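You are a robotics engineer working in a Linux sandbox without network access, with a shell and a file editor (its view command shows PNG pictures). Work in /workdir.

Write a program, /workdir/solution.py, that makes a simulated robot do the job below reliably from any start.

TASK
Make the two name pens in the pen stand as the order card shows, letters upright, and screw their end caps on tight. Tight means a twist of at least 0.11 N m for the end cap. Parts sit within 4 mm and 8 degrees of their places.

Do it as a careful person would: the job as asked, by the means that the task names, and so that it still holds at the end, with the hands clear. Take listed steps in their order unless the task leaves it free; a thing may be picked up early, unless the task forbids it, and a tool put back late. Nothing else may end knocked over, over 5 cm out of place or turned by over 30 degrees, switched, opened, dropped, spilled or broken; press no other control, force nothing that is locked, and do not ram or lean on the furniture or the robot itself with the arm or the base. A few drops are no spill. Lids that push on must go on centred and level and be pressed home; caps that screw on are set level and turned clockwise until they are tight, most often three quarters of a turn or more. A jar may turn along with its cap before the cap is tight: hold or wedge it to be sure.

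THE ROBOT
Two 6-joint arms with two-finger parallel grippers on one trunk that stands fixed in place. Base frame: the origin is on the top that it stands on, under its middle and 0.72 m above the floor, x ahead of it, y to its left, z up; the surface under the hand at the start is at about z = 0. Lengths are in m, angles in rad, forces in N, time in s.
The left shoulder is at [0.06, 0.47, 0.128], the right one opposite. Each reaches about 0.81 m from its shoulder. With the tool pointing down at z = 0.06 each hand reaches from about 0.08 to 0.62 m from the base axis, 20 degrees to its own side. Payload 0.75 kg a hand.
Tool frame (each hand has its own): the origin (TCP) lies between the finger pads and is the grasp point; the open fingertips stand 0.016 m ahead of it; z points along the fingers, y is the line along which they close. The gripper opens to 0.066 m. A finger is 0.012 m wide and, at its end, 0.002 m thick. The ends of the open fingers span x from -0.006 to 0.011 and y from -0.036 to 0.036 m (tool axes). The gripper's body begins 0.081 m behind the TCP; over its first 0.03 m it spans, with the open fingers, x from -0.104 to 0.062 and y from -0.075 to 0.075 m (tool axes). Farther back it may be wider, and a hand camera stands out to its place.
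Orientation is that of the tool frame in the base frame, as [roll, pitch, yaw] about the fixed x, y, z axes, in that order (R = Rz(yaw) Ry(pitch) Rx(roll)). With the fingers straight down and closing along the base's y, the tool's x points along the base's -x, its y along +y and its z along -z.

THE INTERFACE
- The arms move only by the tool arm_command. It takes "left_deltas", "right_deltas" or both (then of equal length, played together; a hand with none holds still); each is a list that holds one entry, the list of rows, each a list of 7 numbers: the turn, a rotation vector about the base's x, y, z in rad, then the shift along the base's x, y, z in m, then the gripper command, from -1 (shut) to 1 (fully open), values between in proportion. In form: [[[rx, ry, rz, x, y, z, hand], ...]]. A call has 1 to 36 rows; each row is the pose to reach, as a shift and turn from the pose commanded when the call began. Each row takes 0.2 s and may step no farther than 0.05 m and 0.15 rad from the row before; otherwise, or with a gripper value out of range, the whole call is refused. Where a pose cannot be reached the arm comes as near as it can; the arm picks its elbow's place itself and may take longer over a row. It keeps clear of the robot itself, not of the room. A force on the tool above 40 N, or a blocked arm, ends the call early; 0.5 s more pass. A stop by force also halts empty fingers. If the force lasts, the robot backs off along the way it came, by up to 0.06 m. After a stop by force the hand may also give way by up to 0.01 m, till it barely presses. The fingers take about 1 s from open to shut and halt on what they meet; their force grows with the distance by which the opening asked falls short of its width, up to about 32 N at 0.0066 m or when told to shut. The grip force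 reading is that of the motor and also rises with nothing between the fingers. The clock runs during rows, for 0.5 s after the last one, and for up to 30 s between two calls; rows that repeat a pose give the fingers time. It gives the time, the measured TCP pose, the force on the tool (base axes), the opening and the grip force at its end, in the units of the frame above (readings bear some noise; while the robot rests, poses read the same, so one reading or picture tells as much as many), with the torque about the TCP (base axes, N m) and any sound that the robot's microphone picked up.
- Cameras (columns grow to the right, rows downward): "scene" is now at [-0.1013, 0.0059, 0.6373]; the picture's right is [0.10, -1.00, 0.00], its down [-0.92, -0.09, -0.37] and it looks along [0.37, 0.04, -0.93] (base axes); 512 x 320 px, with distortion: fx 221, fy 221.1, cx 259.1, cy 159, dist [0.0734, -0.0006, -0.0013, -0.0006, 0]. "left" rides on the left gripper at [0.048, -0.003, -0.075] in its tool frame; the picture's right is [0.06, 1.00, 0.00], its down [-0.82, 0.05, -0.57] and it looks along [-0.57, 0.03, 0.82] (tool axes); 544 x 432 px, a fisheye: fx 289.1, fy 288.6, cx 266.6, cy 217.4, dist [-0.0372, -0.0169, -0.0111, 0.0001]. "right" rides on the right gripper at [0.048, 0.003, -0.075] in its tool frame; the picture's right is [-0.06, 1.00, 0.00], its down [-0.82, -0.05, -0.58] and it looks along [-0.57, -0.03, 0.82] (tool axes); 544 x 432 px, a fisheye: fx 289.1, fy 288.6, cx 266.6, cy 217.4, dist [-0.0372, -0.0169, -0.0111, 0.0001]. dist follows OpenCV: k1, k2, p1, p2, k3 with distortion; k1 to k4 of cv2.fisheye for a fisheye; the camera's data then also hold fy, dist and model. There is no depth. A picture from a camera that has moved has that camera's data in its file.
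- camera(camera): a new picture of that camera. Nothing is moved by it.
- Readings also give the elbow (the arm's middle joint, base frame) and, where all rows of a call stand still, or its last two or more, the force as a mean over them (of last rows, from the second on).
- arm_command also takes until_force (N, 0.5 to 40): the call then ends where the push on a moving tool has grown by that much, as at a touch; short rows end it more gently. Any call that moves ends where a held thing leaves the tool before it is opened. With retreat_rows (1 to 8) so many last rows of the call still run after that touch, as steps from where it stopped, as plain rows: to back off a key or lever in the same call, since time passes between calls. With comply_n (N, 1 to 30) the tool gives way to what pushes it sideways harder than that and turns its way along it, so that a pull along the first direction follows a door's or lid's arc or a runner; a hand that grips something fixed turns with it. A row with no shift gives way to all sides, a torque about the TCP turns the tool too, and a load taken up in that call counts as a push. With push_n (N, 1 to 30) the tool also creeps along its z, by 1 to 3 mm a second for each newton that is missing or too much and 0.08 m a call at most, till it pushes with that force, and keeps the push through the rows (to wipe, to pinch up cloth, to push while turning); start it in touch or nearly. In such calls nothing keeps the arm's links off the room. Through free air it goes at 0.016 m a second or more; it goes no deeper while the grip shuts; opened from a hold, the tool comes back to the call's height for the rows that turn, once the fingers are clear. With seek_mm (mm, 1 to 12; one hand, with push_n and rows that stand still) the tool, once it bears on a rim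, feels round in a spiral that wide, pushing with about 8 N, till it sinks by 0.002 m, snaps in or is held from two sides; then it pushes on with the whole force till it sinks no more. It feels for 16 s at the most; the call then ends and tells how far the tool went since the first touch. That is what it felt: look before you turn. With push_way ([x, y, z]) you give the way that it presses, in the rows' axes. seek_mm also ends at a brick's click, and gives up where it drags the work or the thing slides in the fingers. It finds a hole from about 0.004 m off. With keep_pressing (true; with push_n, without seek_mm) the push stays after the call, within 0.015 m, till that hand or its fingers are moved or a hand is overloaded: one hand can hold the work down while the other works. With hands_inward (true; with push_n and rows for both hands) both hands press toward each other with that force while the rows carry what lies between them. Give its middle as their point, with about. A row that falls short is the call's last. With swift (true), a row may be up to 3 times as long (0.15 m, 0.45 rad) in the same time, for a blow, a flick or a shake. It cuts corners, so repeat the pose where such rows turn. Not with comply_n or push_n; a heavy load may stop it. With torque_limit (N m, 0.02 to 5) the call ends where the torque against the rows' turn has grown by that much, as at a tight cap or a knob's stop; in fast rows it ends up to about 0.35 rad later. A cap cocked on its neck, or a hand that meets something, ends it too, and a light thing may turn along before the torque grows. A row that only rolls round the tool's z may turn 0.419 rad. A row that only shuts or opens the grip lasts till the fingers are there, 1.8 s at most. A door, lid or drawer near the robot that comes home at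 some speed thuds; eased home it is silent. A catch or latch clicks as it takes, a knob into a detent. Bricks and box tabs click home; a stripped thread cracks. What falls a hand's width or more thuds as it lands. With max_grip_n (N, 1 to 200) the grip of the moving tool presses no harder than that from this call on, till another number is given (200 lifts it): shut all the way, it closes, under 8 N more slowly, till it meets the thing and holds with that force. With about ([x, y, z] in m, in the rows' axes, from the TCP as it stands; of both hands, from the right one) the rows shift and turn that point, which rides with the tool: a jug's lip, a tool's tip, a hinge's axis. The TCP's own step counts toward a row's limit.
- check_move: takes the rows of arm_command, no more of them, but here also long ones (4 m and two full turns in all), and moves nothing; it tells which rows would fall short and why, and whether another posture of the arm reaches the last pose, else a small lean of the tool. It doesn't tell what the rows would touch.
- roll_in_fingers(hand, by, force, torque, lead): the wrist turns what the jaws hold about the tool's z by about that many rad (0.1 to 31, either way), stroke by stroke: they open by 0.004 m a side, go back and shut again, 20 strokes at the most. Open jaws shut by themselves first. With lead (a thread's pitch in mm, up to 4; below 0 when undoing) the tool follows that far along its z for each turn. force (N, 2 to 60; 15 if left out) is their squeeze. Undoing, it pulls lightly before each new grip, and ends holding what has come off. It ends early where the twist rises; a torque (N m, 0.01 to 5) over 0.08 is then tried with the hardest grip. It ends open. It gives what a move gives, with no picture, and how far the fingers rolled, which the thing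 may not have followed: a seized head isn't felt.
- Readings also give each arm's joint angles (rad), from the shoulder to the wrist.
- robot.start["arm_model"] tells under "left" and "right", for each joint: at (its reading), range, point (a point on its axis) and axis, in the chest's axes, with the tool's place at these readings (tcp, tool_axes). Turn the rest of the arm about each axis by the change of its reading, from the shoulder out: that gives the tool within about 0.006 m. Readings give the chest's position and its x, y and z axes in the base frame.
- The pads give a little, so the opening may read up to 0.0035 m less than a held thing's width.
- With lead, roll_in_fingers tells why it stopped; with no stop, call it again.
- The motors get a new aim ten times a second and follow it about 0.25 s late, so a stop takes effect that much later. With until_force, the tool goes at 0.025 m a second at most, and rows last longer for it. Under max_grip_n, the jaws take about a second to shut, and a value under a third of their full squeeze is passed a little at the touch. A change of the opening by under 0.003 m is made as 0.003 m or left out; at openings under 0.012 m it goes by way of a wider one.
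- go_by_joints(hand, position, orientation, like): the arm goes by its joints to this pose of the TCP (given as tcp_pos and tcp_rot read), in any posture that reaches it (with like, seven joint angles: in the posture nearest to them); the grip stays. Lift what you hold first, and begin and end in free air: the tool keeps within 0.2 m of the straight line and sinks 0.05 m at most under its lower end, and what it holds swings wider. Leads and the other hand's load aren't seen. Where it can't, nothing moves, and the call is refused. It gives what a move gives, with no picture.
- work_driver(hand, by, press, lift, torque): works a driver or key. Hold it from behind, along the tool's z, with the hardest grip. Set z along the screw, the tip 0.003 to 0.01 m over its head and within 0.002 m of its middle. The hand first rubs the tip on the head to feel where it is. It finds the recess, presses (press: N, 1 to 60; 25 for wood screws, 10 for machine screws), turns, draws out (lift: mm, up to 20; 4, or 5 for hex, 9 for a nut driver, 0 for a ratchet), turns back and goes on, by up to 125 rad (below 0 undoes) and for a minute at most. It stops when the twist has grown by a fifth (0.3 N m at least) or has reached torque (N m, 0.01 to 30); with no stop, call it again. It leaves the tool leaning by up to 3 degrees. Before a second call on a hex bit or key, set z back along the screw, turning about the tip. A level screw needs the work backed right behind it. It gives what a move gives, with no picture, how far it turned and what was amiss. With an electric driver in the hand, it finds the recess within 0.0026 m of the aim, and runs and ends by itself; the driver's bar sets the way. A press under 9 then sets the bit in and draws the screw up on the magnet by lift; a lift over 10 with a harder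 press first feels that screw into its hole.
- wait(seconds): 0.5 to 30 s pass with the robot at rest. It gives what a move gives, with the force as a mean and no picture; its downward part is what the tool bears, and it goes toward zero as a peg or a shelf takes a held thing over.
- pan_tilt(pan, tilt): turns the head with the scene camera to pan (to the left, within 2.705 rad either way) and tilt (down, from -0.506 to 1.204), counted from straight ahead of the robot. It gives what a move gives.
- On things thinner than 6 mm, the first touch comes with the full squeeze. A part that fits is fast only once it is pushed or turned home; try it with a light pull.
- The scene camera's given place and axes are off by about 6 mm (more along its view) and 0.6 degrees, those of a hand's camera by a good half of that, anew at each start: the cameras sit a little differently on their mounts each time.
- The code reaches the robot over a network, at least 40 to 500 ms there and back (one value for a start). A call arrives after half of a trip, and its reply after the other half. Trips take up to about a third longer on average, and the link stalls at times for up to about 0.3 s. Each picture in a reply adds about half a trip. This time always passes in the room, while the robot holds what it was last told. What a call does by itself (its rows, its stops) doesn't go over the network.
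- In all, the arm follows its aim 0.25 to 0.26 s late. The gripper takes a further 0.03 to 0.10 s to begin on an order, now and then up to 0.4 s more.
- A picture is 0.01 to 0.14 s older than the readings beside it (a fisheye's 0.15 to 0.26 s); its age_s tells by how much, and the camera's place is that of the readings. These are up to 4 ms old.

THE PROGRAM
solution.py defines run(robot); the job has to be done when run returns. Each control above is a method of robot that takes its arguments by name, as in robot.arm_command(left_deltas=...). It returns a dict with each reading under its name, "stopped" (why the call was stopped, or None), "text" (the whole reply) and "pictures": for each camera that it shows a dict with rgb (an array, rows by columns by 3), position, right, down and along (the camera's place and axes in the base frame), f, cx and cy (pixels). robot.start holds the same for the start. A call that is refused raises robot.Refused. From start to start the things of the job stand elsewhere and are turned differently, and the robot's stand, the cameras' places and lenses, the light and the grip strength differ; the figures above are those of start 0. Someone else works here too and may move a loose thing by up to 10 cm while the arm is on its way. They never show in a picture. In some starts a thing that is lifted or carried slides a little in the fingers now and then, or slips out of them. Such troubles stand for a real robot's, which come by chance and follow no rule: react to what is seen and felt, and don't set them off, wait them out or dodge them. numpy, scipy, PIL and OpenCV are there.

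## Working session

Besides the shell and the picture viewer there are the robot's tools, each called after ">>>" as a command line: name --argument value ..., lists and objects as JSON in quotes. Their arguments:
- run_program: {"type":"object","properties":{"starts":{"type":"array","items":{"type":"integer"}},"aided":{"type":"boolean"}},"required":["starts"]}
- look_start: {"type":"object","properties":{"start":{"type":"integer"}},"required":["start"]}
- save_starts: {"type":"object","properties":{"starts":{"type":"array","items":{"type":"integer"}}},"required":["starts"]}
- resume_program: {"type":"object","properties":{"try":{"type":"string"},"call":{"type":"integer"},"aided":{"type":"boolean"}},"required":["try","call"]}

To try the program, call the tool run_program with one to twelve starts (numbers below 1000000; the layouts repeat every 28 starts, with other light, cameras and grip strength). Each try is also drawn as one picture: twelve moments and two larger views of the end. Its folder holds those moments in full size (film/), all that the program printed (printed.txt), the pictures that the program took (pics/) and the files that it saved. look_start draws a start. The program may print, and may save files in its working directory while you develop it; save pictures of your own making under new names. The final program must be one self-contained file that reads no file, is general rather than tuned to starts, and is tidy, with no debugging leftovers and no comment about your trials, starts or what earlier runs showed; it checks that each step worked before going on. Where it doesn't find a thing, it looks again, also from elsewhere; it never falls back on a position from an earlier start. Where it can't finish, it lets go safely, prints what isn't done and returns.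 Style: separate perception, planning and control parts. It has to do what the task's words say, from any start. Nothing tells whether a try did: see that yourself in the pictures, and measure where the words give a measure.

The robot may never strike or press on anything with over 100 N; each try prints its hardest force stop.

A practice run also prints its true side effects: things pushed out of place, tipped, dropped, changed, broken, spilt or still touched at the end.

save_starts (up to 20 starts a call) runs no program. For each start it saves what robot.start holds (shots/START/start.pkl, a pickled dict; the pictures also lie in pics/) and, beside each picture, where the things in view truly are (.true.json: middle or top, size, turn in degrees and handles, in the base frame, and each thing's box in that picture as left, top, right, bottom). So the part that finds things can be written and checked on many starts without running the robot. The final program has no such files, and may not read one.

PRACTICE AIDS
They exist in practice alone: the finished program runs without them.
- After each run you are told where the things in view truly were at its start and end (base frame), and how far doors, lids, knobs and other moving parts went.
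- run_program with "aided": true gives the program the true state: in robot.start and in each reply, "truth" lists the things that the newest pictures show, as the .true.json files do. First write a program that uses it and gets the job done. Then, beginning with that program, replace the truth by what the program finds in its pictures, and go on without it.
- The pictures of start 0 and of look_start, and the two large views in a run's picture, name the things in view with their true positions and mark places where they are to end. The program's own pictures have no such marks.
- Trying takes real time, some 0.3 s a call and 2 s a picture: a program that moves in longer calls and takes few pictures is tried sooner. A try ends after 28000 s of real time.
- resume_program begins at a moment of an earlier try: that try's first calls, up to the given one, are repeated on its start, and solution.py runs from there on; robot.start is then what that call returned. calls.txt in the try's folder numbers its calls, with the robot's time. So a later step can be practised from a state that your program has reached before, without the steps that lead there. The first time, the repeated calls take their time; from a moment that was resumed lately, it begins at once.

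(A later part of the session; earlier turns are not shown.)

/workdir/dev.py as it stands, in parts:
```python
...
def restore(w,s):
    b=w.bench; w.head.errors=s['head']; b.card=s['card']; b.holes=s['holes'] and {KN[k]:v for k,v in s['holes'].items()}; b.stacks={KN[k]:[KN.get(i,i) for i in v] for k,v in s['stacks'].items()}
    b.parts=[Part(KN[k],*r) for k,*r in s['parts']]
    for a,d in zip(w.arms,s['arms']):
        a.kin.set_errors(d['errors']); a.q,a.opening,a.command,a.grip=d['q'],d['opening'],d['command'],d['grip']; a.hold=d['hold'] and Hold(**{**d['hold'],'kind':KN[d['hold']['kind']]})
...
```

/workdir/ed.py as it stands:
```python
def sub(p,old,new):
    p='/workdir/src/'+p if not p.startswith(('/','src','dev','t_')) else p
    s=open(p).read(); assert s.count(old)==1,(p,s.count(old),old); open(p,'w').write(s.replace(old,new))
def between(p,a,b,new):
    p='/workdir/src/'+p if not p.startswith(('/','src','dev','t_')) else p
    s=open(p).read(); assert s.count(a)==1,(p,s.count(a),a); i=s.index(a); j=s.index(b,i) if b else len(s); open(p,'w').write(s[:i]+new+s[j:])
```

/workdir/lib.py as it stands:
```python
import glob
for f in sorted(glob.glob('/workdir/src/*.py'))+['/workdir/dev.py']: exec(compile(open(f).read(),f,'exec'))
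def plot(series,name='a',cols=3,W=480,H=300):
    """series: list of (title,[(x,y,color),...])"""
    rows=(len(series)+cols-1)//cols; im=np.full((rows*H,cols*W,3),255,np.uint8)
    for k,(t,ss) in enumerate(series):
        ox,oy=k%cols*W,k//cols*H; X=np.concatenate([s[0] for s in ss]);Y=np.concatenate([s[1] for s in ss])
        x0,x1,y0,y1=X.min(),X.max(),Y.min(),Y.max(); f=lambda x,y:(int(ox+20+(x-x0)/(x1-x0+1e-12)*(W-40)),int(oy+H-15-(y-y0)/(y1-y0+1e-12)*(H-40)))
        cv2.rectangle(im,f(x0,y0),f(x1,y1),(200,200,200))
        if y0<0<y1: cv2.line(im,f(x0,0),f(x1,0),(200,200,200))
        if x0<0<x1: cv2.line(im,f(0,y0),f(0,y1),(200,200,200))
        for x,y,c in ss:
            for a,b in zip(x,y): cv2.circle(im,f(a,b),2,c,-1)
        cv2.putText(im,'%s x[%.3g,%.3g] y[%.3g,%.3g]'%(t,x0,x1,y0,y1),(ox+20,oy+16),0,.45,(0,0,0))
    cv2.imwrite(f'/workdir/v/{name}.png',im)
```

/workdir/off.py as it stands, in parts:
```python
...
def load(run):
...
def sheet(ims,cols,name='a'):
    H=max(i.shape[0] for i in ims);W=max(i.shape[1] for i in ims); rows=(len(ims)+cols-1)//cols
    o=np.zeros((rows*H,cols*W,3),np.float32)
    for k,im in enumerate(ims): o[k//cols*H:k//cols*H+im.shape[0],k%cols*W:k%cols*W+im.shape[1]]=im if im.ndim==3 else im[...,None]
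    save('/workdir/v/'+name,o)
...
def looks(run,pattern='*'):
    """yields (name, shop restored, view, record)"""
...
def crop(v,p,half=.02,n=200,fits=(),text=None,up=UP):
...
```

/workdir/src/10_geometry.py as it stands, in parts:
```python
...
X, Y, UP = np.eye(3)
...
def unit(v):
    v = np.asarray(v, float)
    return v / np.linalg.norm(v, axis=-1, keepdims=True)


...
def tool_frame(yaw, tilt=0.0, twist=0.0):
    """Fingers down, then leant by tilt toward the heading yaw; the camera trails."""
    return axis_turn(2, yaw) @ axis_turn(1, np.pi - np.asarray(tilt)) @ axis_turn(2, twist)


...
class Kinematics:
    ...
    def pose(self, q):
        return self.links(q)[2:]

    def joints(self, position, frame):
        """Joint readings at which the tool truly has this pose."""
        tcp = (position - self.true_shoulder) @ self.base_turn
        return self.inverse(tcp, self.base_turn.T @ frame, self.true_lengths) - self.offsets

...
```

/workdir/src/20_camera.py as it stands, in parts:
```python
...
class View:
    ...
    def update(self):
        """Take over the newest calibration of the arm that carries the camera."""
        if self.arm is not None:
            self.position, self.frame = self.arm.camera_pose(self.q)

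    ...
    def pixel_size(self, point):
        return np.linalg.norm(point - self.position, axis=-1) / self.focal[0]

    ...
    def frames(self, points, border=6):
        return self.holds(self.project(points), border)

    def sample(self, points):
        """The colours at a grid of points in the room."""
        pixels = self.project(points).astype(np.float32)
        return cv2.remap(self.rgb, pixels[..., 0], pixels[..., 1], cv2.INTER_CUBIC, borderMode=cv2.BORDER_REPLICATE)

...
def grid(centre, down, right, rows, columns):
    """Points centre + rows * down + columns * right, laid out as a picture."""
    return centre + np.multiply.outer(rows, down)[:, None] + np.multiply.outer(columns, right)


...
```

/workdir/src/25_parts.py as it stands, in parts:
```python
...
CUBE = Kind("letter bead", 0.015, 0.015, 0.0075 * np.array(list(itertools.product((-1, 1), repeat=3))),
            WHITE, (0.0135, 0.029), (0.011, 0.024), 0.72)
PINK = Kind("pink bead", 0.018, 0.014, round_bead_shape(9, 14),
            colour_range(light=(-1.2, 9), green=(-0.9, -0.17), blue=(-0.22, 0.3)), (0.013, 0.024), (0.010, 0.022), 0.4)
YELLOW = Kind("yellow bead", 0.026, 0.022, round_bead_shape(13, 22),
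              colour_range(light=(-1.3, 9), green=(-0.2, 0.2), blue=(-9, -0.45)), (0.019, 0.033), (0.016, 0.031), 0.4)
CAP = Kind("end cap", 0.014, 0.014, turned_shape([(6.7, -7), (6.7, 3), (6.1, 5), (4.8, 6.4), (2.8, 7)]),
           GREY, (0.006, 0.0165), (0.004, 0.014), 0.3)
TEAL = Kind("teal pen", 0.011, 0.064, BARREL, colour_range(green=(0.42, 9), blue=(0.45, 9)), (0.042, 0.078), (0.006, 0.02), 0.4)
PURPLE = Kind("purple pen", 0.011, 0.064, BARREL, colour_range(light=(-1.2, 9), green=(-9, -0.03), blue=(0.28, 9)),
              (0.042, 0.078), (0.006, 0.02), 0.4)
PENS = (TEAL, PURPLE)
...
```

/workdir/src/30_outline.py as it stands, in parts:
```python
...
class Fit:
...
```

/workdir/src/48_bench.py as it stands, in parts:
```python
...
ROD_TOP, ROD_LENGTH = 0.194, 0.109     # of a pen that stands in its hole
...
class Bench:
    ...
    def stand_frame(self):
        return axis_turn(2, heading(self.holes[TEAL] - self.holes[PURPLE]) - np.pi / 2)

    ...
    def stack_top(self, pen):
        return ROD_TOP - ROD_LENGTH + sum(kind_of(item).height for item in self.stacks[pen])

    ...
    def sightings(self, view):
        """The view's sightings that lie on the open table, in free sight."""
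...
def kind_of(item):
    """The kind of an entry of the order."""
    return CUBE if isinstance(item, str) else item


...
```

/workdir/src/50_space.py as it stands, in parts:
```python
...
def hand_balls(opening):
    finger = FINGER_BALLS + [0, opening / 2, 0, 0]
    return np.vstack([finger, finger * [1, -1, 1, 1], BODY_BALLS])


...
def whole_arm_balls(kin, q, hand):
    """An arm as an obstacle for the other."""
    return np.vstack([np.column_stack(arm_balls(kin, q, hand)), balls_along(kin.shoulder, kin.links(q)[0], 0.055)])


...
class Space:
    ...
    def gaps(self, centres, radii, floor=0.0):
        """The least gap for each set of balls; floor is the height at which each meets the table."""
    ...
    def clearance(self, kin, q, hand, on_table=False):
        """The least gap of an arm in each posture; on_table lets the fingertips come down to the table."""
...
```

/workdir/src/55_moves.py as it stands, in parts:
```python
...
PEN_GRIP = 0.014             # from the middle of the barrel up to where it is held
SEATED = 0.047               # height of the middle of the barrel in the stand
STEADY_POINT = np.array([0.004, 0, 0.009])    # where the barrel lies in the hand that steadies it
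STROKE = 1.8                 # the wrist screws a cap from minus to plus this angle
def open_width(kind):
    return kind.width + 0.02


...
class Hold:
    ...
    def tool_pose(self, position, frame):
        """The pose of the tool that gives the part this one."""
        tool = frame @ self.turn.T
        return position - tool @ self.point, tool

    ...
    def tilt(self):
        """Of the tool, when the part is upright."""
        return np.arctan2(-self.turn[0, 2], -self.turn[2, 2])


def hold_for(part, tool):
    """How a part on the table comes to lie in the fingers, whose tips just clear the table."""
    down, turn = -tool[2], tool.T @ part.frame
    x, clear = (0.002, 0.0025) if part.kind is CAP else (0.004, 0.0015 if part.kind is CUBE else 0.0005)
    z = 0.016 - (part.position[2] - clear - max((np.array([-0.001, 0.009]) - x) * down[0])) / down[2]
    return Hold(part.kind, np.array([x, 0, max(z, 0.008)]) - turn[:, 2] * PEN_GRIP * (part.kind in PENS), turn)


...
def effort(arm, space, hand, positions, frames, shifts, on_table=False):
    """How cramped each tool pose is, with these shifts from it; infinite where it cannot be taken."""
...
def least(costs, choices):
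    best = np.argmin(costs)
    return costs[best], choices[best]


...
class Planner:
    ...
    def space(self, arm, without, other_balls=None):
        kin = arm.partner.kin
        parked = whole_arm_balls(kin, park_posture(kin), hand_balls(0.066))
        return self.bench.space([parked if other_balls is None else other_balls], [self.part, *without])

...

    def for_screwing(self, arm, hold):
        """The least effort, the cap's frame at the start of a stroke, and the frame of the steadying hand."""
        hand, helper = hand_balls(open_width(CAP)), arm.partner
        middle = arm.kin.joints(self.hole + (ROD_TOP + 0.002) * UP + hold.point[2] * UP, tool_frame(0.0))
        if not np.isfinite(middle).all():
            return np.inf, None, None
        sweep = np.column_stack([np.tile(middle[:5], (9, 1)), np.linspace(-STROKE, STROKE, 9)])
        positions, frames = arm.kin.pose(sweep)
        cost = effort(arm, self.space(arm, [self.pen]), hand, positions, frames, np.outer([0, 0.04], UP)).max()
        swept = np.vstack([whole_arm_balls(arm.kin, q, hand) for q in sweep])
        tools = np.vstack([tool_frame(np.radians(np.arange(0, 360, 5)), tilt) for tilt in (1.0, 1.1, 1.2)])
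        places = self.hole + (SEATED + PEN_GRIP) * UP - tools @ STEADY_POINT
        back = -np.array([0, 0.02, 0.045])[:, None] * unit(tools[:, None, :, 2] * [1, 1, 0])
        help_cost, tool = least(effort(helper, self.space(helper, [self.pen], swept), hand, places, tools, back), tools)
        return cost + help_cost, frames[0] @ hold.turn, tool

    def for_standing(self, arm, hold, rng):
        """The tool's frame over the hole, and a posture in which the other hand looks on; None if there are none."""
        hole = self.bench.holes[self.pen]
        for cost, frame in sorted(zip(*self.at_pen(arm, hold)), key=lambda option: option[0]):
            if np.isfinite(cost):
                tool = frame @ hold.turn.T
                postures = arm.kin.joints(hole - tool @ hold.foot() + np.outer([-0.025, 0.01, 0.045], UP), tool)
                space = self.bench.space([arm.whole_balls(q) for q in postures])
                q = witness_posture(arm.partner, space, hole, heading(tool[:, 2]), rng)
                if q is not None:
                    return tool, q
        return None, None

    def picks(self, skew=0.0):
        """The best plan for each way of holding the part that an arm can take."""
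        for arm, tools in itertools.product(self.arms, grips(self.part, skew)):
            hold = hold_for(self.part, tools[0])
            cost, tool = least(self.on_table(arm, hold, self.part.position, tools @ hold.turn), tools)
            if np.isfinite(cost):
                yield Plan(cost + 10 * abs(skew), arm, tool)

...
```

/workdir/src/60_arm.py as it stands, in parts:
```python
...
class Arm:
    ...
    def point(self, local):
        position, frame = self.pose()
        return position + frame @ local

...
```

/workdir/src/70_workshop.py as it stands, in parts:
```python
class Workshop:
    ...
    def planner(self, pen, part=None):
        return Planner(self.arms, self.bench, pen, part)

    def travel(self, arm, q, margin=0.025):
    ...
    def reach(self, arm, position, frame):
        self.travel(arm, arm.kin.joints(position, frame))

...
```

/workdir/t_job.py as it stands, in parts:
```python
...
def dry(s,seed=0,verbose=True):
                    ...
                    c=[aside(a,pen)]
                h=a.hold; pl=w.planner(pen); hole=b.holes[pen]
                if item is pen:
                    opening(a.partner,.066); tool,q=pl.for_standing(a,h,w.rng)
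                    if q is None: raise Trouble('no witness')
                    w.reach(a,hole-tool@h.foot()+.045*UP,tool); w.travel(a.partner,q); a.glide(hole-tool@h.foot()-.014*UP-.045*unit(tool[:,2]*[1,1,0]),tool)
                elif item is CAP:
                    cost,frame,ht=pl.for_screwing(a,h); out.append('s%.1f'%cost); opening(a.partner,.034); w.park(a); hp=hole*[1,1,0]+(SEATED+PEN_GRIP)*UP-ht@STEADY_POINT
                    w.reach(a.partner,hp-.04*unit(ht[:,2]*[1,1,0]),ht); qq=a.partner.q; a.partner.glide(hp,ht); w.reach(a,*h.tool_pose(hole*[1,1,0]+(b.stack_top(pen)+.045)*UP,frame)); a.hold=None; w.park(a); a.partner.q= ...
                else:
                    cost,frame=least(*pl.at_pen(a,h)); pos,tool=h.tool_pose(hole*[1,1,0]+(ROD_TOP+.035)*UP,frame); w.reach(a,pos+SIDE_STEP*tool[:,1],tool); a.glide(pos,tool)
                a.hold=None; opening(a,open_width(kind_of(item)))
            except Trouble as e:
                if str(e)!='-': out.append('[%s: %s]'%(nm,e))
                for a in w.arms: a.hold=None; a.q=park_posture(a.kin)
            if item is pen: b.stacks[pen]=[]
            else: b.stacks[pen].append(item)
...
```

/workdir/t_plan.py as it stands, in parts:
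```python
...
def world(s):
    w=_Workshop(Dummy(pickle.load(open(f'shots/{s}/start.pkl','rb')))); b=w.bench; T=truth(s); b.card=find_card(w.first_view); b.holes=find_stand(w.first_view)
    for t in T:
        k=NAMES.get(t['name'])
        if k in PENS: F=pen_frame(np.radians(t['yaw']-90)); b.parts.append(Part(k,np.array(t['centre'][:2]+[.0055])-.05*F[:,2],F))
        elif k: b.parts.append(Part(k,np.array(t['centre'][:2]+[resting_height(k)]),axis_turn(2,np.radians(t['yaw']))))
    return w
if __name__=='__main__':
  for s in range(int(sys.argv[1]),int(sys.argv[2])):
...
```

```bash
cd /workdir && python3 - <<'E'
from ed import *
sub('t_plan.py','    return w\n','''    S=np.array([p for sp,p in sightings(w.first_view) if sp.kind in (CUBE,PINK,YELLOW)]); T_=np.array([p.position for p in b.parts if p.kind not in PENS]); D=cdist(S,T_)
    off=(T_[D.argmin(1)]-S)[D.min(1)<.03]; off=np.median(off,0)*[1,1,0]
    for k in b.holes: b.holes[k]=b.holes[k]+off
    return w
''')
p='55_moves.py'
between(p,'    def for_screwing(','    def for_standing(','''    def for_screwing(self, arm, hold):
        """The least effort, the posture in which the cap sits on its rod, and the frame of the steadying hand."""
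        hand, helper = hand_balls(open_width(CAP)), arm.partner
        seated = arm.kin.joints(self.hole + (ROD_TOP + 0.002 + hold.point[2]) * UP, tool_frame(0.0))
        if not np.isfinite(seated).all():
            return np.inf, None, None
        sweep = np.column_stack([np.tile(seated[:5], (9, 1)), np.linspace(-STROKE, STROKE, 9)])
        cost = effort(arm, self.space(arm, [self.pen]), hand, *arm.kin.pose(sweep), np.outer([0, 0.012], UP)).max()
        swept = np.vstack([whole_arm_balls(arm.kin, q, hand) for q in sweep])
        tools = np.vstack([tool_frame(np.radians(np.arange(0, 360, 5)), tilt) for tilt in (1.1, 1.2, 1.3)])
        places = self.hole + (SEATED + PEN_GRIP) * UP - tools @ STEADY_POINT
        back = -np.array([0, 0.02, 0.045])[:, None] * unit(tools[:, None, :, 2] * [1, 1, 0])
        help_cost, tool = least(effort(helper, self.space(helper, [self.pen], swept), hand, places, tools, back), tools)
        return cost + help_cost, sweep[0], tool

''')
sub('t_job.py',"w.reach(a,*h.tool_pose(hole*[1,1,0]+(b.stack_top(pen)+.045)*UP,frame))","w.travel(a,frame-[0,.075,0,0,0,0])")
E
export OMP_NUM_THREADS=1; python3 t_job.py 'range(0,28,2)' 1 > v/j0.txt 2>&1 & OMP_NUM_THREADS=1 timeout 560 python3 t_job.py 'range(1,28,2)' 1 > v/j1.txt 2>&1; sleep 10; cat v/j0.txt v/j1.txt
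```

```text
0 p s2.2 s2.2 6s
2 t endR*3.8 s2.2 OL:3.8 s2.2 5s
4 p s2.2 endR*3.8 s2.2 7s
6 p s2.2 s2.2 3s
8 p s2.2 endR*4.6 s2.8 7s
10 p s2.2 endR*3.8 s2.2 7s
12 t endR*3.8 s2.2 endL*5.2 s2.2 7s
14 t endR*3.8 s2.2 s2.2 9s
16 t s2.2 s2.3 5s
18 p s2.2 s2.2 4s
20 p OL*2.4 s2.2 s2.2 6s
22 t endR*3.7 s2.2 endR*3.8 s2.2 9s
24 t endR*3.8 s2.2 [yel: no free way for the left arm] endR*3.8 s2.2 7s
26 p SL*6.9 s2.2 s2.2 4s
1 t endR*3.8 s2.2 s2.2 8s
3 t EL*2.8 EL*4.0 endR*3.8 s2.2 endR*3.9 s2.2 7s
5 t pinR*3.4 s2.2 s2.6 6s
7 t BL*2.9 s2.2 s2.6 7s
9 t endR*3.7 s2.2 s2.4 7s
11 t endR*3.8 s2.3 endR*3.8 s2.2 5s
13 t endR*3.8 s2.2 endR*3.8 s2.2 6s
15 t endR*3.8 s2.2 s2.2 10s
17 t s2.2 s2.4 8s
19 t endR*3.8 s2.2 [yel: no free way for the left arm] endR*3.8 s2.2 7s
21 t s2.2 endR*3.8 s2.2 9s
23 t EL*2.5 s2.2 endR*3.8 s2.2 5s
25 p <pur 7.0> <let 3.3> <let 8.0> yel*inf [yel: inf [0.22, -0.01, 0.01]] s2.2 s2.2 8s
27 p s2.2 endR*5.1 s2.2 5s
```

```bash
cd /workdir && cat > t.py <<'E'
from t_job import *
import lib
np.set_printoptions(precision=2,linewidth=250)
fr=lib.find_route
def spy(kin,hand,space,start,goal,rng,margin):
    r=fr(kin,hand,space,start,goal,rng,margin)
    if r is None:
        print('fail',len(hand),start,goal,kin.pose(start)[0],kin.pose(goal)[0],space.clearance(kin,np.array([start,goal]),hand)*1e3,[fr(kin,hand,space,start,goal,rng,m) is not None for m in (.025,.025,.015,.008)])
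        for e in (start,goal):
            p,F=kin.pose(e); print([float((space.clearance(kin,kin.joints(p+h*UP,F)[None],hand)[0]*1e3).round()) for h in (0,.02,.05,.1,.15,.2)])
    return r
lib.find_route=spy
dry(24,25); dry(19,20)
w=world(25); b=w.bench; print(b.holes.values()); part=[p for p in b.parts if p.kind is YELLOW and p.position[1]>-.05][0]; print(part.position*1e3,[(p.kind.name,p.position*1e3) for p in b.parts if np.linalg.norm(p.position-part.position)<.09])
print([(p.arm.side,round(p.cost,1),round(hold_for(part,p.tool).tilt(),1)) for p in w.planner(PURPLE,part).picks()])
print(b.space(without=[part]).gaps(part.position[None,None],0,-1))
E
python3 t.py
```

```text
fail 44 [-1.45 -0.06  2.63  1.83  0.75  0.49] [-0.1  -0.49  2.11 -0.    1.53  0.  ] [0.23 0.18 0.07] [0.27 0.46 0.2 ] [ 26.11 130.07] [True, True, True, True]
[26.0, 26.0, 26.0, 26.0, 33.0, 70.0]
[130.0, 142.0, 152.0, 164.0, 162.0, 146.0]
24 t endR*3.8 s2.2 [yel: no free way for the left arm] endR*3.8 s2.2 10s
fail 44 [-0.78 -0.23  2.75 -2.65  0.58  0.18] [-0.1  -0.49  2.11 -0.    1.53  0.  ] [0.26 0.19 0.12] [0.27 0.45 0.21] [ 26.16 137.17] [True, True, True, True]
[26.0, 26.0, 26.0, 27.0, 51.0, 96.0]
[137.0, 149.0, 159.0, 166.0, 163.0, 146.0]
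19 t endR*3.8 s2.2 [yel: no free way for the left arm] endR*3.8 s2.2 8s
dict_values([array([ 0.17, -0.01,  0.05]), array([ 0.17, -0.1 ,  0.05])])
[215.  -6.  11.] [('letter bead', array([235. ,  57. ,   7.5])), ('letter bead', array([278. , -51. ,   7.5])), ('yellow bead', array([215.,  -6.,  11.]))]
[]
[0.01]
```

```bash
cd /workdir && cat > t.py <<'E'
from off import *
ims=[]; W=None
for n,w,v,r in looks('042_start2','0088*'): pass
st=pickle.load(open('runs/042_start2/state_55.pkl','rb'))
for n,w,v,r in looks('042_start2','00[0-5]*tour*'):
    restore(w,st); v.update(); b=w.bench; m=(b.holes[TEAL]+b.holes[PURPLE])/2*[1,1,0]; F=b.stand_frame()
    if v.frames(m[None],60).all() and v.pixel_size(m)<.0011:
        im=np.ascontiguousarray(v.sample(grid(m+.008*UP,-F[:,0],-F[:,1],np.linspace(-.06,.06,240),np.linspace(-.12,.12,480))))
        cv2.rectangle(im,(240-192,120-72),(240+192,120+72),(255,0,0)); ims.append(im)
sheet(ims[:9],3)
E
python3 t.py
```

```text
(no output)
```

View /workdir/v/a.png

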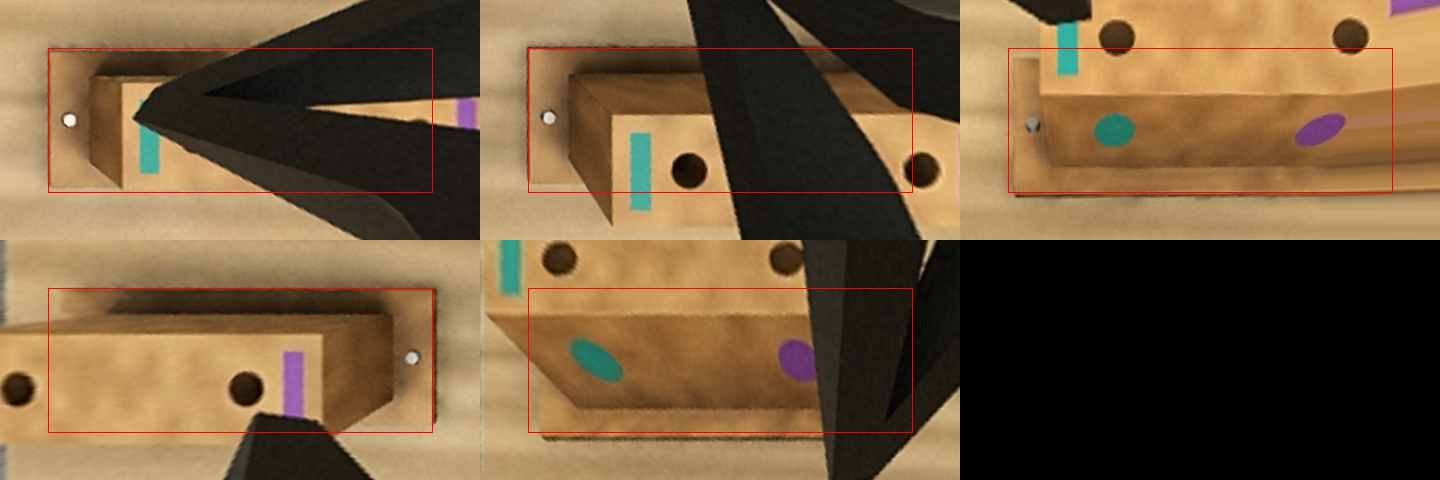

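```bash
cd /workdir && cat > t.py <<'E'
from off import *
ims=[]; L=[]; prev=0
for n,w,v,r in looks('042_start2','*thread*'):
    a=v.arm
    if a.hold is None:
        b=w.bench; k=kind_of(b.stacks[TEAL][-1]); p=b.holes[TEAL]*[1,1,0]+(b.stack_top(TEAL)-k.height/2)*UP
        d=v.position-p; ims.append(crop(v,p,.04,260,[(k.shape,Fit(p,np.eye(3),0))],'%s %.0f deg %.0f mm'%(n[:4],np.degrees(np.arccos(unit(d)[2])),1e3*np.linalg.norm(d))))
for n,w,v,r in looks('042_start2','*screw*'):
    if int(n[:4]) in (367,369,370,373,374,376,379,384,387,438): ims.append(cv2.resize(v.rgb[40:340,120:420],(260,260)))
sheet(ims,5)
E
python3 t.py
```

```text
(no output)
```

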